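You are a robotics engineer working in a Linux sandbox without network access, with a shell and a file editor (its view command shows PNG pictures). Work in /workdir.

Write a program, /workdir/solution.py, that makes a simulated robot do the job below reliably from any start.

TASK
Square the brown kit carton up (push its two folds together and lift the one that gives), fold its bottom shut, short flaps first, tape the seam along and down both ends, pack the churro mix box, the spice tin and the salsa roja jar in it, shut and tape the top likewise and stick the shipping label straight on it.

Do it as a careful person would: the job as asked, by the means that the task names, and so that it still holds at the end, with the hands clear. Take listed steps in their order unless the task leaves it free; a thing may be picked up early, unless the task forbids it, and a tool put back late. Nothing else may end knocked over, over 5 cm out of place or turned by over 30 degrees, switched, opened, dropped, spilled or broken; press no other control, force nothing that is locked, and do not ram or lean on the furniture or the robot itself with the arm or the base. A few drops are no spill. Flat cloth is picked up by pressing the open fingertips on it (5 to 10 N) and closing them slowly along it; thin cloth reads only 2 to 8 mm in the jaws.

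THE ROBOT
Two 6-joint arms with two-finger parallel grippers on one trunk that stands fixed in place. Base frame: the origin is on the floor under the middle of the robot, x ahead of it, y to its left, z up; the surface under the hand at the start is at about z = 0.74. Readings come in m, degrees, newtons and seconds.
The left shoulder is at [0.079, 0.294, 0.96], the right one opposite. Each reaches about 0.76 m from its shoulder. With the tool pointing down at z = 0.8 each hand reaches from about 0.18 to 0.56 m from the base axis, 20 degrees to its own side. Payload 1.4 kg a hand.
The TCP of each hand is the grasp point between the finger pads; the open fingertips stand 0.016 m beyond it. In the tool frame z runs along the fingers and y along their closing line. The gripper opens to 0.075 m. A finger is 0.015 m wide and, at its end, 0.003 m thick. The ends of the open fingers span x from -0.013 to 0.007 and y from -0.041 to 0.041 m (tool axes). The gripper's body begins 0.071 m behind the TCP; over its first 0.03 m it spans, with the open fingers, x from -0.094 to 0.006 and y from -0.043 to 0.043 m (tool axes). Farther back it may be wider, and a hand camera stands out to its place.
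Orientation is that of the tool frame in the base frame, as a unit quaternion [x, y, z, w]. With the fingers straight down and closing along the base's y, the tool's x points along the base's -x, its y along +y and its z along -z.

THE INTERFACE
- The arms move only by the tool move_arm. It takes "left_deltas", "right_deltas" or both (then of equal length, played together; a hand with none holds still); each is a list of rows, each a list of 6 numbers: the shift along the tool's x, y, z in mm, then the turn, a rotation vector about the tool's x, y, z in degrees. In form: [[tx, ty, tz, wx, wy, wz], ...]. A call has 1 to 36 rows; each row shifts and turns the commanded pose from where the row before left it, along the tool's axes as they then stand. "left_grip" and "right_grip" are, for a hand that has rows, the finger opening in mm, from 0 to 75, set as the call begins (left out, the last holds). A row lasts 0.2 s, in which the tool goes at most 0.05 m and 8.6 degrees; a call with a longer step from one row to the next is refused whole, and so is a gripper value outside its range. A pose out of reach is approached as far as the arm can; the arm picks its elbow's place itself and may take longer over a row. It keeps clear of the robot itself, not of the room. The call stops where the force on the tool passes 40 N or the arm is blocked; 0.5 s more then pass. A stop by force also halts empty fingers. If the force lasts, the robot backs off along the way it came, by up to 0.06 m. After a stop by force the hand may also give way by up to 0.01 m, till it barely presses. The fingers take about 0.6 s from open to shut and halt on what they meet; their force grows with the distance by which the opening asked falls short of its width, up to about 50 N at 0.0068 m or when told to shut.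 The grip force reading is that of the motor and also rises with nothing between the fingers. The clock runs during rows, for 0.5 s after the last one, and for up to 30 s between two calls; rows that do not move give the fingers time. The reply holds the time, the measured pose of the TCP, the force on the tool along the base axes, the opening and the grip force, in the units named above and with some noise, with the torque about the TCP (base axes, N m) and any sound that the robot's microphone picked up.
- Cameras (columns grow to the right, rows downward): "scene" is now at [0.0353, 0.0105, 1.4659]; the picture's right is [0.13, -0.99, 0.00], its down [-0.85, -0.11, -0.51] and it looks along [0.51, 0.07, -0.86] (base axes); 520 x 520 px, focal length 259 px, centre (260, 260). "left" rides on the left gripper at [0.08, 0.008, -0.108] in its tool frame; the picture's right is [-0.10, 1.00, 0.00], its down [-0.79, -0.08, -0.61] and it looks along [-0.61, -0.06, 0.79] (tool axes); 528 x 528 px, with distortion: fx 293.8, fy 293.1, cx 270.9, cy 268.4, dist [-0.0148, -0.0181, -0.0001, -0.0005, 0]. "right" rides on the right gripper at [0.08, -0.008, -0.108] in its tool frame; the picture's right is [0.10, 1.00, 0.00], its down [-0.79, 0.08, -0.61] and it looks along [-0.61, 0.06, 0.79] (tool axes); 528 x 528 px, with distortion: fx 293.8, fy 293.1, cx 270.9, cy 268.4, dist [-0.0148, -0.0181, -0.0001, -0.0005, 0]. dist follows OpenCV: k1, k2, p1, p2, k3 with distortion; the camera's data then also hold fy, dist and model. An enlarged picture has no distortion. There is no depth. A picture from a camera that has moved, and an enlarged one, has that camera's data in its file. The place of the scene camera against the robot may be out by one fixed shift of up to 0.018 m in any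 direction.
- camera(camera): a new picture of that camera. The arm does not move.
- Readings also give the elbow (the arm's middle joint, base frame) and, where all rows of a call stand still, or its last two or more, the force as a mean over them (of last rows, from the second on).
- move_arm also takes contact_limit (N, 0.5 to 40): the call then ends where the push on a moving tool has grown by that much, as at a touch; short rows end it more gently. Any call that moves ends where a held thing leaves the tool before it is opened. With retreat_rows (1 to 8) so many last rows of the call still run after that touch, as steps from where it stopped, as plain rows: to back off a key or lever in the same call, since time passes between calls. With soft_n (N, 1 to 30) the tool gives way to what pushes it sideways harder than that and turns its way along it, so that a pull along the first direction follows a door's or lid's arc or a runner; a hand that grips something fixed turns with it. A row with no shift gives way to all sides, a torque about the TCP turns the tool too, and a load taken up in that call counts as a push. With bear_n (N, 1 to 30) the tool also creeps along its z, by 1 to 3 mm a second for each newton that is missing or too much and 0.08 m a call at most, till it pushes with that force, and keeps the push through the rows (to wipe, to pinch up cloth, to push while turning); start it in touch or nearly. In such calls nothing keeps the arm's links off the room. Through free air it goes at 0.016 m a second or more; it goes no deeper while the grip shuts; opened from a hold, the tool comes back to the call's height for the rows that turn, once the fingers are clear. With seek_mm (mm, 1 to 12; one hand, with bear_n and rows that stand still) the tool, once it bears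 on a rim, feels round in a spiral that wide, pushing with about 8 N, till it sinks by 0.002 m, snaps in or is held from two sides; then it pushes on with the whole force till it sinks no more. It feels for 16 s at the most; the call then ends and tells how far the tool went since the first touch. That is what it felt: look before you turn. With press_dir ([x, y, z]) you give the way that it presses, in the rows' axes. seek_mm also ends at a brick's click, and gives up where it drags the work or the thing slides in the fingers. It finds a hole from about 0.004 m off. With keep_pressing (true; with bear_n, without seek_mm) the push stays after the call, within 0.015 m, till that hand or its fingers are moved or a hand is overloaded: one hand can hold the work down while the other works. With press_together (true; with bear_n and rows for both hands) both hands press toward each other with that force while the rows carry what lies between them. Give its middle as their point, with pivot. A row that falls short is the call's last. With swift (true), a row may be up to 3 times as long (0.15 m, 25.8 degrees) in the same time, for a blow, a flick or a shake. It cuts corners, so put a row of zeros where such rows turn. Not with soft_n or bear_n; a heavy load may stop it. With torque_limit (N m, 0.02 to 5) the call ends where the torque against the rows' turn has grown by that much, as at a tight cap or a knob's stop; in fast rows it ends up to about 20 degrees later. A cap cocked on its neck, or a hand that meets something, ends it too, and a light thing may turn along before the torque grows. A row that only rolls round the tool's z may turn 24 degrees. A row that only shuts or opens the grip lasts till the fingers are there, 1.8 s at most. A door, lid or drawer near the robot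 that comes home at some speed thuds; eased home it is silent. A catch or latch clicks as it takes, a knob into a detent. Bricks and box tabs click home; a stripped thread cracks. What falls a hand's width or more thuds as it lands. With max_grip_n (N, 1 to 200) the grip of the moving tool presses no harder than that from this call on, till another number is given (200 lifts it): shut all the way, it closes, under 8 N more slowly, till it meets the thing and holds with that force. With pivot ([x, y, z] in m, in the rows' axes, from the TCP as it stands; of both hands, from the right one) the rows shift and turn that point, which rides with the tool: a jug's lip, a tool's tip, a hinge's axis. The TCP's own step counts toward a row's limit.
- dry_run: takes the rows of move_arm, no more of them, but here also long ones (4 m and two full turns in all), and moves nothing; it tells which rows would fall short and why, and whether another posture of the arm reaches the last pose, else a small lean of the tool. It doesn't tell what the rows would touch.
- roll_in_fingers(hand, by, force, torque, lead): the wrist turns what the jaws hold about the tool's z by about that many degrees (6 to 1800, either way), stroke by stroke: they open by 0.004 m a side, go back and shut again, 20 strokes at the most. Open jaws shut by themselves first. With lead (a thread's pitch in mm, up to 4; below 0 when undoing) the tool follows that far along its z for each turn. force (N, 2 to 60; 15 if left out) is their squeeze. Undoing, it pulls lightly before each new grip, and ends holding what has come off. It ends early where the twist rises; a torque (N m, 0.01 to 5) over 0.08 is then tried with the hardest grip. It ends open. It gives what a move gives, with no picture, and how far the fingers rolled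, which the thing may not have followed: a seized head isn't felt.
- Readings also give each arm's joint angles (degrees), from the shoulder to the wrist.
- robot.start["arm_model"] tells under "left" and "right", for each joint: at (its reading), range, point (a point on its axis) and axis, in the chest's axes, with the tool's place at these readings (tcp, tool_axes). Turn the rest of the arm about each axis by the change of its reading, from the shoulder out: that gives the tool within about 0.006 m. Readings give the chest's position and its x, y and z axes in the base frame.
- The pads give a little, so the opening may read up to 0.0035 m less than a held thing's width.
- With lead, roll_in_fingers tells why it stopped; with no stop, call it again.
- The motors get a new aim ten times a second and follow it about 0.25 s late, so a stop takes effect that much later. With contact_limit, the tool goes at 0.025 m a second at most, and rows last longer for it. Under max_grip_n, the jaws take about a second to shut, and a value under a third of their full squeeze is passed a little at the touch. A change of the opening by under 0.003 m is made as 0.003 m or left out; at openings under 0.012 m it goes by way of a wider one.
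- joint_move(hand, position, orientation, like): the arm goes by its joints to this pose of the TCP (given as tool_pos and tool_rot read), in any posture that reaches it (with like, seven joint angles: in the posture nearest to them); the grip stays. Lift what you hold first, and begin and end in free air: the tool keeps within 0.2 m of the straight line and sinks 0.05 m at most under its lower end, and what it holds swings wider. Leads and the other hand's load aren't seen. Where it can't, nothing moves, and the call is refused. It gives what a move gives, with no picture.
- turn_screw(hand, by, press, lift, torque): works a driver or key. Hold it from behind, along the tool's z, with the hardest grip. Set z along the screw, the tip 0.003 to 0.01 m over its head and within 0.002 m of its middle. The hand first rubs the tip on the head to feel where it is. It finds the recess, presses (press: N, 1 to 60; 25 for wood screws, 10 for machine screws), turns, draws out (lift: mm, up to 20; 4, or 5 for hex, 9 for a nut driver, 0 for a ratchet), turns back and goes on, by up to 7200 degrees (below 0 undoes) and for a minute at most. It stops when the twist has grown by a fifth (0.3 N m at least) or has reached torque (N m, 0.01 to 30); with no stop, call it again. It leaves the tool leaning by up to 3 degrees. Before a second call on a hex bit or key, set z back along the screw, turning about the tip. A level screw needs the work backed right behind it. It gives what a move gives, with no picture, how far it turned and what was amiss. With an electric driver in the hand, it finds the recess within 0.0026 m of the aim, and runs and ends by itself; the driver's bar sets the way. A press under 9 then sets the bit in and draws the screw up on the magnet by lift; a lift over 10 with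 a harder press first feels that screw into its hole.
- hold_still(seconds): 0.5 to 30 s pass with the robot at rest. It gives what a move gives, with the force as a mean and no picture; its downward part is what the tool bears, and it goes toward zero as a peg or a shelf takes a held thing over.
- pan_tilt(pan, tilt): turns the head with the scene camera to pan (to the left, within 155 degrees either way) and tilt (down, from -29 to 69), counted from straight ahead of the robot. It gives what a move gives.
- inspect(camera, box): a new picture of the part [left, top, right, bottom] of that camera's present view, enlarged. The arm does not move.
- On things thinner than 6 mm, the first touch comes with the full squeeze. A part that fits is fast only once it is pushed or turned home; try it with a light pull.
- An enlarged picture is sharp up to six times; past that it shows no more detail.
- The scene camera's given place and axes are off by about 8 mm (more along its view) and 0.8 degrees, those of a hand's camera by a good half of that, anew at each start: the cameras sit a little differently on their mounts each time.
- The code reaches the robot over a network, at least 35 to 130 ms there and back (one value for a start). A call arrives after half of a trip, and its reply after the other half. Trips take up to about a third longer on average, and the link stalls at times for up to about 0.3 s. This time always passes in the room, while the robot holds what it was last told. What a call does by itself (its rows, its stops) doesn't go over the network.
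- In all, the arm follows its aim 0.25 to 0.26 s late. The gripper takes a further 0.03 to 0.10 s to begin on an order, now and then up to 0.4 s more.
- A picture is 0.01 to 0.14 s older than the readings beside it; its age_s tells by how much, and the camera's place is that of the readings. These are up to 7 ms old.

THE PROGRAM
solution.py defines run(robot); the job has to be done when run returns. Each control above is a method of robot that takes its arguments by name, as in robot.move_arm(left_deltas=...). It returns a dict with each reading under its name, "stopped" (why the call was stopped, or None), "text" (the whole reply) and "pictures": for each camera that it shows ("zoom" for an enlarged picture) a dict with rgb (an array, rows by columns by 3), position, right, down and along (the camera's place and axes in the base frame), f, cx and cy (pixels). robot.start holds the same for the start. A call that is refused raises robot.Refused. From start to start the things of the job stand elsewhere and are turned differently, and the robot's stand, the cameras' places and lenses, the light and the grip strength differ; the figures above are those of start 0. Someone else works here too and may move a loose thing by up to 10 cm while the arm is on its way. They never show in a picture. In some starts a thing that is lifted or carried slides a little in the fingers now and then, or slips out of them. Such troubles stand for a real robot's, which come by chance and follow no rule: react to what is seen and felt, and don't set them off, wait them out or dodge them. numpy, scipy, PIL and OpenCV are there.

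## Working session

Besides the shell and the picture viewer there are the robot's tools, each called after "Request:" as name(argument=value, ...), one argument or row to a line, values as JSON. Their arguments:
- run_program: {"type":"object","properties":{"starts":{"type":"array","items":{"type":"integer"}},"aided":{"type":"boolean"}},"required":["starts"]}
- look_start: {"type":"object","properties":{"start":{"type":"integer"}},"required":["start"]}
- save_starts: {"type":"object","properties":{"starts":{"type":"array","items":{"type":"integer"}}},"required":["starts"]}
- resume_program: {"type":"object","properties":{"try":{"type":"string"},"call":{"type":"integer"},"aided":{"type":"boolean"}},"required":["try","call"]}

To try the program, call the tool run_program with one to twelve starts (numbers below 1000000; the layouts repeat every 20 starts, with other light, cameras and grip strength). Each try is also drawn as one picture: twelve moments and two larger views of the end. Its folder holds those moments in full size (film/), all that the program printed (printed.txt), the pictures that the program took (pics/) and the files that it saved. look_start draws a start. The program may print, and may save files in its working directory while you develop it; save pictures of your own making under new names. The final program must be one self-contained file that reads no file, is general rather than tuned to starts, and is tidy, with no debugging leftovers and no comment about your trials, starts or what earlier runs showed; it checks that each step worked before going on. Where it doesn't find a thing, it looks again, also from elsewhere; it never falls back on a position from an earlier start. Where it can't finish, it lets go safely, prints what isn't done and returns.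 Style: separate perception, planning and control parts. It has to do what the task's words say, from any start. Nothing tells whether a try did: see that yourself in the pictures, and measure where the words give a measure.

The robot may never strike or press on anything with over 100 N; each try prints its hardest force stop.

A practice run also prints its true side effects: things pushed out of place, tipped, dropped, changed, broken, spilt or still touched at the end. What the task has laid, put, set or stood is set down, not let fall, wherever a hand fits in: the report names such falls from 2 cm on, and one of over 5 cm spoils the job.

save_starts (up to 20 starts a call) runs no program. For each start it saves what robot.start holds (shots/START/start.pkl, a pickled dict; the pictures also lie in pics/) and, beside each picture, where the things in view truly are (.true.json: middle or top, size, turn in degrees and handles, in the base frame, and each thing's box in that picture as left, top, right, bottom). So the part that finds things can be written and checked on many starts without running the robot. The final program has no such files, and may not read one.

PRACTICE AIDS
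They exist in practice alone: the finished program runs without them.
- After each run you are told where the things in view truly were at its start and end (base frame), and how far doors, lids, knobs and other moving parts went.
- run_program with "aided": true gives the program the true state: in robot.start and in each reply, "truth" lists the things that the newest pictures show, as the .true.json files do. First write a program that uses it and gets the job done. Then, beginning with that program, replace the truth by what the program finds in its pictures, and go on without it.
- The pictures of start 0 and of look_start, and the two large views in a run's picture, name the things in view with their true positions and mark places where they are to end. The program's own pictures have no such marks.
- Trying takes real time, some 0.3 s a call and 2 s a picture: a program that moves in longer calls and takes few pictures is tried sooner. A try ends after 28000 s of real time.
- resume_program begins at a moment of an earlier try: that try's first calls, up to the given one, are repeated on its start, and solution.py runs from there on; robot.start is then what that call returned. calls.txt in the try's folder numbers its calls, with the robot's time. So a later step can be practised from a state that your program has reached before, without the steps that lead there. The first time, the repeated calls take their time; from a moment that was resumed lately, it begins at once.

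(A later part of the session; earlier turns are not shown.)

```bash
cd /workdir && cat src/30_vision* src/35_find*
```

```text
# ======================================================================================
# Perception: pictures, colours and model fitting
# ======================================================================================

def ramp(value, zero, one):
    return np.clip((value - zero) / (one - zero), 0, 1)


def sample(image, uv):
    """Picture values at points (..., 2), interpolated."""
    flat = (uv.reshape(-1, 2) - .5).astype(np.float32)
    flat = np.concatenate([flat, np.zeros((-len(flat) % 256, 2), np.float32)]).reshape(-1, 256, 2)
    values = cv2.remap(image, flat, None, cv2.INTER_LINEAR)
    return values.reshape((-1,) + image.shape[2:])[:uv.size // 2].reshape(uv.shape[:-1] + image.shape[2:])


def picture_pose(picture):
    return pose(picture["position"], frame(picture["along"], np.array(picture["right"])))


class View:
    """A picture with its camera's pose, its colour channels and the parts that the robot hides."""

    def __init__(self, camera, picture, T):
        self.camera, self.T, self.rgb = camera, T, picture["rgb"]
        self.K = np.array([[picture["f"], 0, picture["cx"]], [0, picture.get("fy", picture["f"]), picture["cy"]],
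                           [0, 0, 1.]])
        self.dist = np.array(picture.get("dist", np.zeros(5)), float)
        log = np.log(cv2.GaussianBlur(self.rgb.astype(np.float32), (0, 0), .8) + 4)
        self.light, self.green, self.blue = log[..., 1], log[..., 1] - log[..., 0], log[..., 2] - log[..., 1]
        self.clear = np.ones(self.light.shape, np.float32)
        self.paints = {}

    def project(self, points):
        p = (points - self.T[:3, 3]) @ self.T[:3, :3]
        n = p[..., :2] / np.maximum(p[..., 2:], 1e-3)
        r = np.minimum((n * n).sum(-1, keepdims=True), 2.2)
        return n * (1 + self.dist[0] * r + self.dist[1] * r * r) * np.diag(self.K)[:2] + self.K[:2, 2]

    def rays(self, uv):
        n = cv2.undistortPoints(np.array(uv, float).reshape(-1, 1, 2), self.K, self.dist).reshape(-1, 2)
        return np.c_[n, np.ones(len(n))] @ self.T[:3, :3].T

    def distance(self, points):
        return np.linalg.norm(points - self.T[:3, 3], axis=-1)

    def hide(self, middles, radii):
        """Marks what lies behind these balls as unseen."""
        depth = (middles - self.T[:3, 3]) @ self.T[:3, 2]
        for uv, d, r in zip(self.project(middles), depth, radii):
            if d > r + .01 and np.abs(uv).max() < 3000:
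                cv2.circle(self.clear, tuple(int(c) for c in uv), int(self.K[0, 0] * (r + .004) / d) + 3, 0, -1)

    def paint(self, colour):
        """How far each pixel has the named colour, from 0 to 1."""
        if colour not in self.paints:
            self.paints[colour] = self.mix(colour).astype(np.float32)
        return self.paints[colour]

    def mix(self, colour):
        green, blue = self.green, self.blue
        if colour == "brown":
            return ramp(green, -.08, -.16) * ramp(green, -.6, -.5) * ramp(blue, -.14, -.22) * ramp(blue, -.75, -.6)
        if colour == "wood":
            return self.paint("brown") * ramp(green, -.17, -.23)
        if colour == "orange":
            return ramp(green, -.45, -.65) * ramp(blue, -.6, -.9)
        if colour == "red":
            return ramp(green, -.55, -.85) * ramp(blue, -.75, -.5)
        if colour in ("warm", "teal"):
            raw = ramp(green, -.1, .3) if colour == "teal" else np.maximum(ramp(green, -.43, -.7), ramp(blue, -.54, -.8))
            return cv2.morphologyEx(raw, cv2.MORPH_CLOSE, cv2.getStructuringElement(cv2.MORPH_ELLIPSE, (11, 11)))
        brown = self.paint("brown") * self.clear
        level = np.median(self.light[brown > .9]) if (brown > .9).any() else 4.5
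        if colour == "white":
            raw = ramp(self.light - level, -.3, .7) * ramp(green + blue, -.6, -.4)
            return cv2.morphologyEx(raw, cv2.MORPH_CLOSE, np.ones((9, 9)))
        hue = cv2.GaussianBlur(self.hue(), (0, 0), 1.5)
        wood = np.percentile(hue[brown > .9], 25) if (brown > .9).any() else 0
        return brown * ramp(hue - wood, .02, .06)

    def hue(self):
        return self.green - .7 * self.blue

    def look(self, colour, points):
        """The paint at these points and whether they are seen."""
        uv = self.project(points)
        return sample(self.paint(colour), uv), sample(self.clear, uv)

    def channels(self, colour):
        """The channels in which the edges of a thing of this colour show, scaled alike."""
        if colour != "card":
            return self.paint(colour)[..., None].repeat(2, -1) * 1.5
        if "edges" not in self.paints:
            self.paints["edges"] = np.dstack([self.light / .25, self.hue() / .09, self.blue / .2])
        return self.paints["edges"]


def nearest_hits(origin, targets, faces):
    """How far along each ray (1 is its target) the first rectangle is met."""
    corner, u, v = faces[:, 0], faces[:, 1] - faces[:, 0], faces[:, 3] - faces[:, 0]
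    normal, d = np.cross(u, v), targets - origin
    t = ((corner - origin) * normal).sum(-1) / (d @ normal.T + 1e-15)
    p = origin + t[..., None] * d[:, None] - corner
    a, b = (p * u).sum(-1) / (u * u).sum(-1), (p * v).sum(-1) / (v * v).sum(-1)
    return np.where((np.abs(a - .5) <= .5) & (np.abs(b - .5) <= .5) & (t > 0), t, np.inf).min(1)


def surface_points(faces):
    """Points all over the faces, out to just short of their edges."""
    spacing = np.sqrt(np.linalg.norm(np.cross(faces[:, 1] - faces[:, 0], faces[:, 3] - faces[:, 0]), axis=1).sum() / 100)
    points = []
    for corner, b, _, d in faces:
        u, v = (np.linspace(.002, n - .002, 2 + int(n / spacing))[:, None] * unit(side)
                for side in (b - corner, d - corner) for n in [np.linalg.norm(side)])
        points.append((corner + u[:, None] + v).reshape(-1, 3))
    return np.concatenate(points)


class Edges:
    """The places in a view at which the edges of a model were found."""

    def __init__(self, view, faces, colour, reach):
        self.view = view
        corners = faces.reshape(-1, 3)
        first = np.arange(len(corners))
        second, behind = first // 4 * 4 + (first + 1) % 4, first // 4 * 4 + (first + 3) % 4
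        spacing = .014 if colour == "card" else .008
        counts = np.maximum(1, np.linalg.norm(corners[second] - corners, axis=1) / spacing).astype(int)
        self.first, self.second = first.repeat(counts), second.repeat(counts)
        self.share = np.concatenate([(np.arange(n) + .5) / n for n in counts])[:, None]
        points = self.points(faces)
        along = unit(corners[self.second] - corners[self.first])
        inward = unit(corners[behind] - corners).repeat(counts, 0)
        uv = view.project(points)
        tangent = unit(view.project(points + .001 * along) - uv + 1e-9)
        self.normal = tangent[:, ::-1] * [1, -1]
        depth = ((view.project(points + .001 * inward) - uv) * self.normal).sum(1)
        self.normal *= -np.sign(depth)[:, None]
        scale = view.K[0, 0] / view.distance(points)
        eye = view.T[:3, 3]
        usable = np.abs(depth) > .00025 * scale
        usable &= (1 - nearest_hits(eye, points + .002 * inward, faces)) * view.distance(points) < .002
        outside = eye + view.rays(uv + self.normal * .003 * scale[:, None])
        beyond = nearest_hits(eye, outside, faces)
        if colour == "card":
            flush = np.abs(unit(outside - eye) * np.minimum(beyond, 9)[:, None] * np.linalg.norm(outside - eye, axis=1)[:, None]
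                           + eye - points)
            usable &= (flush * np.abs(np.cross(along, inward))).sum(1) > .001
        else:
            usable &= np.isinf(beyond)
        self.found, strength = self.search(uv, tangent, colour, reach * np.maximum(scale, 500))
        usable &= strength >= 0
        self.expected = usable.sum()
        keep = usable & (strength > .12)
        for name in ("first", "second", "share", "normal", "found"):
            setattr(self, name, getattr(self, name)[keep])
        self.scale = np.minimum(scale[keep], 1000) / scale[keep]

    def points(self, faces):
        corners = faces.reshape(-1, 3)
        return corners[self.first] * (1 - self.share) + corners[self.second] * self.share

    def search(self, uv, tangent, colour, reach):
        """Along each normal, the step away from the face's own colour; its strength is -1 where unseen."""
        span = int(min(reach.max(), 30)) + 4
        steps = np.arange(-span, span + 1.)
        line = uv[:, None] + steps[:, None] * self.normal[:, None]
        profile = np.mean([sample(self.view.channels(colour), line + k * tangent[:, None]) for k in (-2, 0, 2)], 0)
        slope = np.zeros(line.shape[:2])
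        slope[:, 1:-1] = np.linalg.norm(profile[:, 2:] - profile[:, :-2], axis=-1) / 2
        own = sample(self.view.paint("brown" if colour == "card" else colour), line - 3 * self.normal[:, None])
        peak = (slope >= np.roll(slope, 1, 1)) & (slope >= np.roll(slope, -1, 1)) & (own > .6)
        if colour == "card":
            inner = np.median([np.roll(profile, k, 1) for k in (5, 7, 9)], 0)
            change = np.linalg.norm(np.roll(profile, -1, 1) - inner, axis=-1)
            peak &= change > np.linalg.norm(np.roll(profile, 2, 1) - inner, axis=-1) + .2
        clear = sample(self.view.clear, line)
        near = np.abs(steps) <= reach[:, None]
        score = np.minimum(slope, .4) * peak * near * clear * np.exp(-(steps / reach[:, None]) ** 2)
        rows, k = np.arange(len(uv)), np.clip(score.argmax(1), 1, 2 * span - 1)
        before, at, after = slope[rows, k - 1], slope[rows, k], slope[rows, k + 1]
        offset = steps[k] + np.clip((before - after) / (2 * (before - 2 * at + after) - 1e-9), -.5, .5)
        strength = np.where(clear[:, span - 3:span + 4].min(1) > .5, at * (score[rows, k] > 0), -1)
        return uv + offset[:, None] * self.normal, strength

    def misfit(self, faces):
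        """About the millimetres by which each place lies off the model's edge."""
        return ((self.view.project(self.points(faces)) - self.found) * self.normal).sum(1) * self.scale


def fit_edges(views, model, colour, start, spread, reaches=(.012, .007, .004)):
    """Fits model(values) -> faces to the views; gives the values, the share of edges met and their count."""
    values, spread = np.array(start, float), np.array(spread, float)
    for reach in reaches:
        edges = [Edges(view, model(values), colour, reach) for view in views]

        def misfit(v):
            faces = model(v)
            return np.concatenate([e.misfit(faces) for e in edges] + [(v - start) / spread])

        values = least_squares(misfit, values, x_scale=spread, loss="cauchy", f_scale=250 * reach, max_nfev=12).x
    met = (np.abs(misfit(values)[:-len(values)]) < 2).sum()
    return values, met / max(1, sum(e.expected for e in edges)), met


def coverage(views, colour, points, places, wanted=1):
    """For each place (x, y, yaw): how many of the points, set there, show the colour (or not, where not wanted)."""
    c, s = cos(places[:, 2:]), sin(places[:, 2:])
    world = np.stack([places[:, :1] + c * points[:, 0] - s * points[:, 1],
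                      places[:, 1:2] + s * points[:, 0] + c * points[:, 1], 0 * c + points[:, 2]], -1)
    hit, seen = 0, 0
    for view in views:
        paint, clear = view.look(colour, world)
        hit, seen = hit + (np.where(wanted, paint, 1 - paint) * clear).sum(1), seen + clear.sum(1)
    return (hit + .1 * len(points)) / (seen + .2 * len(points))


def search_place(views, colour, points, start, spread, wanted=1, rounds=5, count=250):
    """The place near start at which the points (given for place 0, 0, 0) cover the colour best."""
    random = np.random.default_rng(0)
    best, spread = np.array(start, float), np.array(spread, float)
    for _ in range(rounds):
        places = np.vstack([best, best + random.uniform(-1, 1, (count, 3)) * spread])
        scores = coverage(views, colour, points, places, wanted)
        best, spread = places[scores.argmax()], spread * .45
    return best, scores.max()


GRID_STEP = .005
GRID = np.stack(np.meshgrid(np.arange(.15, 1., GRID_STEP), np.arange(-1., .65, GRID_STEP), [0.], indexing="ij"), -1)[:, :, 0]


def colour_map(views, colour, height):
    """The colour's share over the room's plan, at this height."""
    looks = [view.look(colour, GRID + height * Z) for view in views]
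    return sum(paint * clear for paint, clear in looks) / (sum(clear for _, clear in looks) + .01)


def peaks(plan, size, count):
    """Where patches of about this size stand out most."""
    n = round(size / GRID_STEP) // 2 * 2 + 1
    score = cv2.blur(plan, (n, n)) - cv2.blur(plan, (3 * n, 3 * n))
    found = []
    for _ in range(count):
        i, j = np.unravel_index(score.argmax(), score.shape)
        if score[i, j] > .08:
            found.append(GRID[i, j, :2])
        cv2.circle(score, (int(j), int(i)), n, -1, -1)
    return found


# ======================================================================================
# Perception: finding the things
# ======================================================================================

COLOURS = {BOX: "teal", TIN: "warm", JAR: "warm", GUN: "warm", LABEL: "white"}
TELLTALES = {BOX: ("teal", .06), TIN: ("orange", .055), JAR: ("red", .04), GUN: ("orange", .1), LABEL: ("white", .08)}


def thing_faces(name, place):
    return apply(resting(name, *place), SHAPES[name][0])


def flat_carton_faces(place):
    return Carton(place, corner=FLAT).faces()


def fit_thing(views, name, guess, spread):
    """The place (x, y, yaw) of a thing near a guess, and how well it fits, from 0 to 1."""
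    colour = COLOURS[name]
    place, covered = search_place(views, colour, surface_points(thing_faces(name, (0, 0, 0))), guess, spread)
    place, share, count = fit_edges(views, lambda v: thing_faces(name, v), colour, place, (.01, .01, 10), (.008, .004))
    return place, share * min(1, count / 12) * ramp(covered, .5, .8)


def find_thing(views, name, allowed):
    """Looks for a thing wherever allowed(x, y) holds."""
    telltale, size = TELLTALES[name]
    plan = colour_map(views, telltale, SHAPES[name][1]) * allowed(GRID[..., 0], GRID[..., 1])
    best = None, 0
    for x, y in peaks(plan, size, 3):
        if name == GUN:
            guesses = [((x, y, 0) - rot(Z, yaw) @ ROLL + yaw * Z, (.03, .03, 15)) for yaw in range(-180, 180, 20)]
            points = surface_points(thing_faces(GUN, (0, 0, 0))[:6])
            guess, spread = guesses[coverage(views, "red", points, np.array([g for g, _ in guesses])).argmax()]
        else:
            guess, spread = (x, y, -90), (.02, .02, 0 if name == JAR else 90)
        best = max(best, fit_thing(views, name, guess, spread), key=lambda found: found[1])
    return best


def find_hub(view, gun):
    """How far the hub of the gun with about this pose lies off, across the line of sight, and how well it fits."""
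    disc = apply(gun, drum(HUB_RADIUS, 0, HUB, 24)[24:])
    across = frame(apply(gun, HUB) - view.T[:3, 3], X)[:, :2].T
    rings = apply(gun, [HUB + share * HUB_RADIUS * heading(a) for share in (.5, .85, 1.25) for a in range(0, 360, 15)])
    shifts = np.array(list(itertools.product(np.arange(-.036, .037, .003), repeat=2)))
    paint, clear = view.look("red", rings + (shifts @ across)[:, None])
    start = shifts[((2 * paint - 1) * clear * np.repeat([1, 1, -1], 24)).sum(1).argmax()]
    middle = apply(gun, HUB)
    values, share, count = fit_edges([view], lambda v: middle + (disc - middle) * v[2] + v[:2] @ across, "red",
                                     [*start, 1], (.01, .01, .01), (.006, .004))
    return values[:2], across, share * min(1, count / 12)


def fit_carton(views, guess, spread, **free):
    """The carton near a guess and how well it fits; free names the angles that may differ too, and by how much."""
    sizes = [np.size(getattr(guess, name)) for name in free]

    def model(values):
        parts = np.split(values[3:], np.cumsum(sizes)[:-1])
        return guess.but(place=values[:3], **{name: part.squeeze()[()] for name, part in zip(free, parts)})

    values = np.concatenate([guess.place] + [np.ravel(getattr(guess, name)) for name in free])
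    points = surface_points(guess.but(place=(0, 0, 0)).faces())
    values[:3], covered = search_place(views, "card", points, guess.place, spread, count=350)
    values, share, count = fit_edges(views, lambda v: model(v).faces(), "card", values,
                                     np.r_[.02, .02, 6, np.repeat(list(free.values()), sizes)], (.016, .01, .006, .004))
    return model(values), share * min(1, count / 60) * ramp(covered, .3, .6)


def find_flat_carton(views):
    plan = colour_map(views, "card", TABLE + .01) * (GRID[..., 1] < .2)
    fits = [fit_carton(views, Carton((x, y + .075, -90), corner=FLAT), (.08, .08, 50)) for x, y in peaks(plan, .25, 2)]
    return max(fits, key=lambda found: found[1], default=(None, 0))


def find_table(views):
    """The table top's front, left and right edge."""
    wood = colour_map(views, "wood", TABLE) > .5
    rows, columns = np.flatnonzero(wood.sum(1) > .3 / GRID_STEP), np.flatnonzero(wood.sum(0) > .15 / GRID_STEP)
    if not len(rows) or not len(columns):
        raise Failure("the table is not to be seen")
    return GRID[rows[0], 0, 0], GRID[0, columns[-1], 1], GRID[0, columns[0], 1]


def find_leaflet(views, behind):
    """The place of the foot of the leaflet that leans behind the given point; x runs along the foot."""
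    xs, half = np.linspace(-1, 1, 25), LEAFLET_SIZE[0] / 2
    sheet = [(x * (half - .005), h * sin(LEAFLET_LEAN), TABLE + h * cos(LEAFLET_LEAN)) for x in xs for h in (.006, .015, .03)]
    table = [(x * half, -d, TABLE) for x in xs for d in (.006, .018)]
    table += [(side * (half + d), y, TABLE) for side in (-1, 1) for d in (.01, .025, .04) for y in (0, .01, .02)]
    wanted = np.arange(len(sheet) + len(table)) < len(sheet)
    return search_place(views, "white", np.array(sheet + table), (behind[0] + .3, behind[1], -90), (.17, .25, 30),
                        wanted, 6, 1500)


def on_table(table):
    front, left, right = table
    return lambda x, y: (x > front - .02) & (x < front + .55) & (y > right) & (y < left + .02)


def whereabouts(name, carton, table):
    """Where a thing is looked for at first: the tape gun right of the carton, the rest left of it."""
    front, left, right = table
    return on_table((front, carton[1], right) if name == GUN else (front, left, carton[1] - .1))
```

```bash
cd /workdir && cat src/40_cal* src/50_room* src/52_hand*
```

```text
# ======================================================================================
# Perception: calibration of the arms and cameras on the things on the table
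# ======================================================================================

SEEN_TIP = np.array([.003, .0398, .016])  # the point of an open finger's outline, in the tool frame


def nudge(values):
    return pose(values[:3], turn(values[3:]))


def softened(misfit, scale):
    """A misfit that counts less and less beyond the scale."""
    return np.sign(misfit) * scale * np.sqrt(np.log1p((misfit / scale) ** 2))


class Calibration:
    """By how much the joints' readings and the cameras' given poses are off."""

    SPREAD = np.r_[[.01] * 3, [.55] * 3, ([.6] * 3 + [1.6] * 3 + [.004] * 3 + [.35] * 3) * 2]

    def __init__(self, values=np.zeros(30)):
        self.values = values
        self.offsets = {LEFT: values[6:12], RIGHT: values[18:24]}
        self.errors = {"scene": nudge(values[:6]), LEFT: nudge(values[12:18]), RIGHT: nudge(values[24:30])}

    def camera_pose(self, view):
        T = view.mount @ self.errors[view.camera]
        if view.camera == "scene":
            return T
        return forward(view.camera, view.readings[view.camera] + self.offsets[view.camera]) @ T


def find_fingertips(views):
    """The two pixels at which the open fingers of a hand end, from that hand's views."""
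    view, zoom, half = views[0], 4, 26
    tips = []
    for finger in (-1, 1):
        guess = view.project(apply(view.T @ inv(view.mount), SEEN_TIP * [1, finger, 1]))
        u, v = guess.astype(int) - half
        crops = np.array([w.rgb[v:v + 2 * half, u:u + 2 * half, 0] for w in views], np.float32)
        crops /= np.median(crops[:, :half // 2], axis=(1, 2))[:, None, None]
        crop = cv2.resize(np.percentile(crops, 65, axis=0), None, fx=zoom, fy=zoom, interpolation=cv2.INTER_CUBIC)
        level = (np.percentile(crop, 4) + np.median(crop[:half * zoom // 2])) / 2
        _, labels, stats, _ = cv2.connectedComponentsWithStats((crop < level).astype(np.uint8))
        rows, columns = np.nonzero(labels == 1 + stats[1:, cv2.CC_STAT_AREA].argmax())
        tips.append([u + (columns[rows <= rows.min() + zoom].mean() + .5) / zoom, v + rows.min() / zoom])
    return np.array(tips)


def align_view(view, place):
    """Turns and shifts a view until the flat carton at this place lies on its image."""
    def outline(margin):
        corners = np.array([(-.11 - margin, -.124 - margin, .009), (.258 + margin, -.124 - margin, .009),
                            (.258 + margin, .124 + margin, .009), (-.11 - margin, .124 + margin, .009)])
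        ring = np.concatenate([np.linspace(corners[k - 1], corners[k], 12) for k in range(4)])
        return apply(planar(*place, TABLE), ring)

    points = np.concatenate([outline(m) for m in (-.005, -.015, -.035, .005, .015, .035)])
    signs = np.repeat([1, -1], len(points) // 2)
    eye, random = view.T[:3, 3], np.random.default_rng(0)
    best, spread = np.zeros(3), 8.
    for _ in range(5):
        turns = np.vstack([best, best + random.uniform(-spread, spread, (300, 3))])
        paint, clear = view.look("card", points + np.cross(np.radians(turns)[:, None], points - eye))
        best, spread = turns[((paint - .5) * clear * signs).sum(1).argmax()], spread * .4
    view.T = pose(eye, turn(-best) @ view.T[:3, :3])


def calibrate(views, carton, things):
    """Fits joint offsets, camera poses and the places of all things to the edges in all views."""
    names = list(things)
    models = [(flat_carton_faces, "card")] + [(lambda v, n=n: thing_faces(n, v), COLOURS[n]) for n in names]
    start = np.r_[np.zeros(30), carton, np.ravel([things[n] for n in names])]
    spread = np.r_[Calibration.SPREAD, [.05, .05, 10] * len(models)]
    by_hand = {hand: [view for view in views if view.camera == hand] for hand in HANDS}
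    tips = {hand: find_fingertips(by_hand[hand]) for hand in HANDS}
    for view in by_hand[LEFT] + by_hand[RIGHT]:
        align_view(view, carton)

    def set_views(values):
        calibration = Calibration(values[:30])
        for view in views:
            view.T = calibration.camera_pose(view)
        return calibration, [model(place) for (model, _), place in zip(models, values[30:].reshape(-1, 3))]

    def misfit(values):
        calibration, faces = set_views(values)
        off = []
        for hand, (view, *_) in by_hand.items():
            tool = view.T @ inv(view.mount @ calibration.errors[hand])
            off.append(view.project(apply(tool, SEEN_TIP * [[1, -1, 1], [1, 1, 1]])) - tips[hand])
        return np.concatenate([e.misfit(faces[k]) for k, e in edges]), np.ravel(off)

    def cost(values):
        on_edges, on_tips = misfit(values)
        return np.r_[.15 * softened(on_edges, soft), softened(on_tips, 4), (values - start) / spread]

    values = start.copy()
    for stage, (reach, soft) in enumerate(((.014, 8), (.01, 4), (.014, 6), (.007, 2), (.004, 1.2))):
        places, count = values[30:].reshape(-1, 3), 1 if stage < 2 else len(models)
        if stage == 2:
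            for k, name in enumerate(names, 1):
                places[k] = fit_thing(views, name, places[k], (.04, .04, 10))[0]
        edges = [(k, Edges(view, model(places[k]), colour, reach))
                 for k, (model, colour) in enumerate(models[:count]) for view in views]
        edges = [(k, e) for k, e in edges if len(e.found) > 5]
        values = least_squares(cost, values, x_scale=spread, max_nfev=5).x
        calibration, _ = set_views(values)
    places = values[30:].reshape(-1, 3)
    share = np.mean(np.abs(misfit(values)[0]) < 2)
    return calibration, places[0], dict(zip(names, places[1:])), share


# ======================================================================================
# Planning: clearance and routes
# ======================================================================================

NO_BALLS = np.zeros((0, 4))
PEDESTAL = [(pose([0, 0, .9]), np.array([.06, .06, .6])), (pose([.03, .01, 1.5]), np.array([.09, .12, .09]))]


class Aim:
    """A tool pose, with the force that a point of the tool is to exert there."""

    def __init__(self, T, force=(0, 0, 0), at=fingertip()):
        self.T, self.force, self.at = T, np.array(force, float), at

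    def toward(self, other, t):
        return Aim(between(self.T, other.T, t), self.force * (1 - t) + other.force * t, other.at)


def solid(T, size, middle=(0, 0, 0)):
    """An obstacle: a pose and half sizes."""
    return T @ pose(middle), np.asarray(size) / 2


def sheets(faces):
    """Obstacles for boards with these faces."""
    solids = []
    for a, b, c, d in faces:
        axes = frame(np.cross(b - a, d - a), b - a)
        solids.append(solid(pose((a + c) / 2, axes), [np.linalg.norm(b - a), np.linalg.norm(d - a), BOARD]))
    return solids


UNKNOWN = [solid(pose([.7, -.1, TABLE]), [1.1, 2.2, .16]), solid(pose([.9, -.2, TABLE]), [.5, 1., .62])]


def leaflet_solids(place):
    foot = planar(*place, TABLE) @ pose([0, 0, 0], rot(X, -LEAFLET_LEAN))
    return [solid(foot, [LEAFLET_SIZE[0], .06, LEAFLET_SIZE[1]], [0, .03, LEAFLET_SIZE[1] / 2])]


def thing_solids(name, T):
    if name == GUN:
        return [solid(T, [.12, .022, .034]), solid(T, [.1, .1, .058], ROLL), solid(T, [.075, .06, .058], [.21, -.02, 0]),
                solid(T, [.07, .05, .01], [.06, .02, -.024])]
    if name == LABEL:
        return [solid(T, LABEL_SIZE + [0, 0, .004])]
    return [solid(T, GOODS[name])]


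def thing_balls(name, T):
    """A thing as balls, in the frame in which it has the pose T."""
    if name == GUN:
        balls = [(x, 0, 0, .017) for x in (-.045, -.015, .015, .045)]
        balls += [(*(ROLL + .03 * heading(a)), .028) for a in range(0, 360, 45)]
        balls += [(*(p + z * Z), .012) for p in (ROLLER, (.215, -.01, 0), (.195, -.02, 0)) for z in (-.017, 0, .017)]
    else:
        size = LABEL_SIZE + .004 if name == LABEL else GOODS[name]
        radius = size.min() / 2
        balls = [(*((size / 2 - radius) * [x, y, 0]), radius) for x in (-1, 0, 1) for y in (-1, 0, 1)]
    balls = np.array(balls)
    return np.c_[apply(T, balls[:, :3]), balls[:, 3]]


def clearance(middles, radii, solids):
    """The least distance between balls (..., n, 3) and obstacles."""
    least = np.full(middles.shape[:-2], 1.)
    for T, half in solids:
        over = np.abs((middles - T[:3, 3]) @ T[:3, :3]) - half
        distance = np.sqrt((np.maximum(over, 0) ** 2).sum(-1)) + np.minimum(over.max(-1), 0)
        least = np.minimum(least, (distance - radii).min(-1))
    return least


def apart(first, second):
    """The least distance between two sets of balls."""
    (a, a_radii), (b, b_radii) = first, second
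    square = (a * a).sum(-1)[..., :, None] + (b * b).sum(-1)[..., None, :] - 2 * a @ np.swapaxes(b, -1, -2)
    return (np.sqrt(np.maximum(square, 0)) - a_radii[:, None] - b_radii).min((-1, -2))


class Room:
    """The obstacles by name."""

    def __init__(self):
        self.solids = {"table": [solid(pose([.7, -.1, TABLE - .058]), [1.1, 2.2, .1])], "robot": PEDESTAL}

    def without(self, *names):
        return [s for name, solids in self.solids.items() if name not in names for s in solids]


def ease(hand, poses, balls, solids):
    """For tool poses (..., 4, 4): the joints' margin and the clearance of the arm."""
    q, margin = inverse(hand, poses)
    clear = np.full(margin.shape, -1.)
    if (margin > 0).any():
        clear[margin > 0] = clearance(*arm_balls(hand, q[margin > 0], balls), solids)
    return margin, clear


def merit(hand, strokes, balls, solids, enough=.02):
    """For strokes (n, steps, 4, 4): positive where all steps are in reach and clear, 1 where they amply are."""
    strokes = np.asarray(strokes)
    result = np.minimum((inverse(hand, strokes)[1].min(-1) - 3) / 12, 1)
    for part in np.array_split(np.flatnonzero(result > 0), 1 + len(result) * strokes.shape[1] // 2000):
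        if len(part):
            result[part] = np.minimum(result[part], ease(hand, strokes[part], balls, solids)[1].min(-1) / enough)
    return result


def joint_line(hand, a, b, step=.02):
    """Joint angles from a to b, so close that no part of the arm jumps farther than the step."""
    travel = np.radians(np.abs(b - a)) @ [.5, .5, .4, .28, .22, .14]
    return np.linspace(a, b, 2 + int(travel / step))


def find_route(hand, start, goal, balls, solids, other):
    """Joint waypoints from start to goal that keep clear of the obstacles and of the other arm's balls."""
    def room(q):
        own = arm_balls(hand, q, balls)
        return np.minimum(clearance(*own, solids), apart(own, other) - .01)

    ends = np.array([start, goal])
    end_room, end_tools = room(ends), forward(hand, ends)

    def passable(q):
        away = np.linalg.norm(forward(hand, q)[:, None, :3, 3] - end_tools[:, :3, 3], axis=-1)
        return room(q) >= np.minimum((end_room - .003 + .15 * away).min(1), .025)

    if passable(joint_line(hand, start, goal)).all():
        return [start, goal]
    random = np.random.default_rng(0)
    near = [shifted(backed(T, back), up * Z) for T in end_tools for back in (0, .05, .1) for up in (0, .05, .11, .2)]
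    q, margin = inverse(hand, np.array(near))
    nodes = np.vstack([ends, q[margin > 1], rest_angles(hand)])
    blocked = set()
    for count in (30, 80, 150):
        mixes = start + (goal - start) * random.uniform(-.1, 1.1, (count, 6)) + random.normal(0, 1, (count, 6)) * [15, 20, 20, 25, 20, 20]
        mixes = np.clip(mixes, LIMITS[:, 0] + 3, LIMITS[:, 1] - 3)
        mixes = mixes[np.abs(inverse(hand, forward(hand, mixes))[0] - mixes).max(1) < .1]
        nodes = np.vstack([nodes, mixes[passable(mixes)]])
        cost = np.linalg.norm((nodes[:, None] - nodes) * [1.5, 1.5, 1.2, .8, .7, .5], axis=-1) + 15
        queue, done = [(cost[0, 1], 0., [0])], set()
        for _ in range(400):
            if not queue:
                break
            _, length, path = heapq.heappop(queue)
            last, leg = path[-1], tuple(path[-2:])
            if last in done or leg in blocked:
                continue
            if len(leg) == 2 and not passable(joint_line(hand, *nodes[list(leg)])).all():
                blocked.add(leg)
                continue
            if last == 1:
                return list(nodes[path])
            done.add(last)
            for k in set(range(len(nodes))) - done:
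                heapq.heappush(queue, (length + cost[last, k] + cost[k, 1] * (k != 1), length + cost[last, k], path + [k]))
    raise Failure(f"no clear way for the {hand} arm")


def rest_pose(hand):
    """Where a hand waits, out of the way and of the cameras' sight."""
    out = heading(55 * SIDE[hand])
    return pose([.06, .3 * SIDE[hand], 1.03] + .27 * out, frame(-Z + .15 * out, -out))


def rest_angles(hand):
    return inverse(hand, rest_pose(hand))[0]


# ======================================================================================
# Planning: looking, picking and placing
# ======================================================================================

EYE, SIGHT = np.array([.08, 0, -.108]), unit([-.27, 0, 1])  # the hand camera and its freest line of sight
APPROACH = .07
WEIGHTS = {BOX: 1.4, TIN: .7, JAR: 1.4, GUN: 4.5, LABEL: 0}
SQUEEZES = {BOX: 12, TIN: 12, JAR: 15, GUN: 200}


def look_poses(hand, target, solids, count, distances=(.32, .45)):
    """Poses on the hand's own side from which it sees the target, with the wrist set most differently."""
    random = np.random.default_rng(0)
    sights = unit(random.normal(0, .5, (1200, 3)) * [1, 1, 0] - Z)
    poses = np.array([placed(frame(sight, heading(random.uniform(0, 360))) @ frame(SIGHT, X).T, EYE,
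                             target - random.uniform(*distances) * sight) for sight in sights])
    poses = poses[SIDE[hand] * (poses[:, 1, 3] - target[1]) > 0]
    poses = poses[merit(hand, poses[:, None], hand_balls(OPEN), solids, .04) > .9]
    if len(poses) < count:
        raise Failure(f"the {hand} hand finds no place to look from")
    wrists = inverse(hand, poses)[0][:, 3:] * [1, 1, .6]
    chosen = [np.linalg.norm(wrists - wrists.mean(0), axis=1).argmin()]
    while len(chosen) < count:
        chosen.append(np.linalg.norm(wrists[:, None] - wrists[chosen], axis=-1).min(1).argmax())
    return poses[sorted(chosen, key=lambda k: wrists[k, 2])]


def gun_grasp(side, lean):
    """A grasp on the gun's handle; side 1 has the hand's camera toward the roller."""
    return pose([.04, 0, -.004], rot(Y, -lean) @ frame(-Z, side * X))


def grasps(name):
    """Tool poses on a thing, in its frame, and how much each is disliked."""
    if name == GUN:
        choices = [(gun_grasp(side, lean), abs(lean) / 150) for side in (-1, 1) for lean in (-20, -10, 0, 10, 20, 30)]
    else:
        height = .023 - GOODS[name][2] / 2
        choices = [(pose(height * Z, frame(-Z, heading(yaw)) @ rot(X, roll) @ rot(Y, lean)), abs(lean) / 150 + abs(roll) / 25)
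                   for yaw in range(0, 360, 20 if name == JAR else 180) for roll in ((0,) if name == JAR else (-10, 0, 10))
                   for lean in (-45, -30, -15, 0, 12, 24)]
    return np.array([grasp for grasp, _ in choices]), np.array([dislike for _, dislike in choices])


def handling(hand, poses, grips, solids):
    """The merit (poses, grips) of taking or leaving a thing at each pose with each grasp."""
    at = (poses[:, None] @ grips).reshape(-1, 4, 4)
    strokes = np.stack([at, at @ pose(-APPROACH * Z), pose(.04 * Z) @ at], 1)
    return merit(hand, strokes, hand_balls(OPEN), solids, .012).reshape(len(poses), len(grips))


def plan_transfer(name, start, goals, costs, solids, hands=HANDS):
    """The best hand, grasp and goal for carrying a thing from start to one of the goals."""
    grips, dislikes = grasps(name)
    best = -np.inf, None
    for hand in hands:
        picks = handling(hand, start[None], grips, solids)[0]
        usable = [k for k in np.argsort(dislikes - picks)[:8] if picks[k] > 0]
        if usable and len(goals):
            merits = np.minimum(handling(hand, goals, grips[usable], solids), picks[usable])
            scores = np.where(merits > 0, merits - dislikes[usable] - costs[:, None], -np.inf)
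            goal, grip = np.unravel_index(scores.argmax(), scores.shape)
            best = max(best, (scores.max(), (hand, grips[usable[grip]], goals[goal])), key=lambda plan: plan[0])
    if best[1] is None:
        raise Failure(f"no way to carry the {name}")
    return best[1]


def free_places(name, near, table, solids, swept, reach=.45):
    """Poses on the table at which a thing is clear of the obstacles and of the swept balls."""
    front, left, right = table
    step = .04 if name == GUN else .02
    grid = np.array([(x, y, yaw) for x in np.arange(front + .03, .66, step) for y in np.arange(right, left, step)
                     for yaw in range(0, 360, 15 if name == GUN else 45) if np.hypot(x - near[0], y - near[1]) < reach])
    poses = np.array([resting(name, *place) for place in grid])
    balls = thing_balls(name, np.eye(4))
    middles, radii = np.einsum("nij,bj->nbi", poses[:, :3, :3], balls[:, :3]) + poses[:, None, :3, 3], balls[:, 3]
    inside = ((middles[..., :2] - radii[:, None] > [front + .015, right + .015]) & (middles[..., 1:2] + radii[:, None] < left - .015))
    keep = inside.all((1, 2))
    keep[keep] = clearance(middles[keep], radii, solids) > .02
    keep[keep] = swept.distance(middles[keep], radii) > .012
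    return poses[keep]


class Swept:
    """The part of the table's plan that low-moving balls pass over."""

    def __init__(self):
        self.free = np.ones(GRID.shape[:2], np.uint8)

    @staticmethod
    def cells(points):
        return np.round((points[..., :2] - GRID[0, 0, :2]) / GRID_STEP).astype(int)

    def add(self, middles, radii, height=.048):
        middles, radii = np.reshape(middles, (-1, 3)), np.broadcast_to(radii, np.shape(middles)[:-1]).ravel()
        low = middles[:, 2] - radii < TABLE + height
        for (i, j), radius in zip(self.cells(middles[low]), radii[low]):
            cv2.circle(self.free, (int(j), int(i)), int(radius / GRID_STEP + .5), 0, -1)

    def add_strokes(self, strokes):
        for hand, poses in strokes.items():
            self.add(*arm_balls(hand, inverse(hand, np.array(poses))[0], hand_balls(.02)))

    def add_faces(self, faces):
        for face in faces:
            cv2.fillConvexPoly(self.free, self.cells(face)[:, ::-1].astype(np.int32), 0)

    def distance(self, middles, radii):
        cells = np.clip(self.cells(middles), 0, np.array(self.free.shape) - 1)
        return (cv2.distanceTransform(self.free, cv2.DIST_L2, 5)[cells[..., 0], cells[..., 1]] * GRID_STEP - radii).min(-1)
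```

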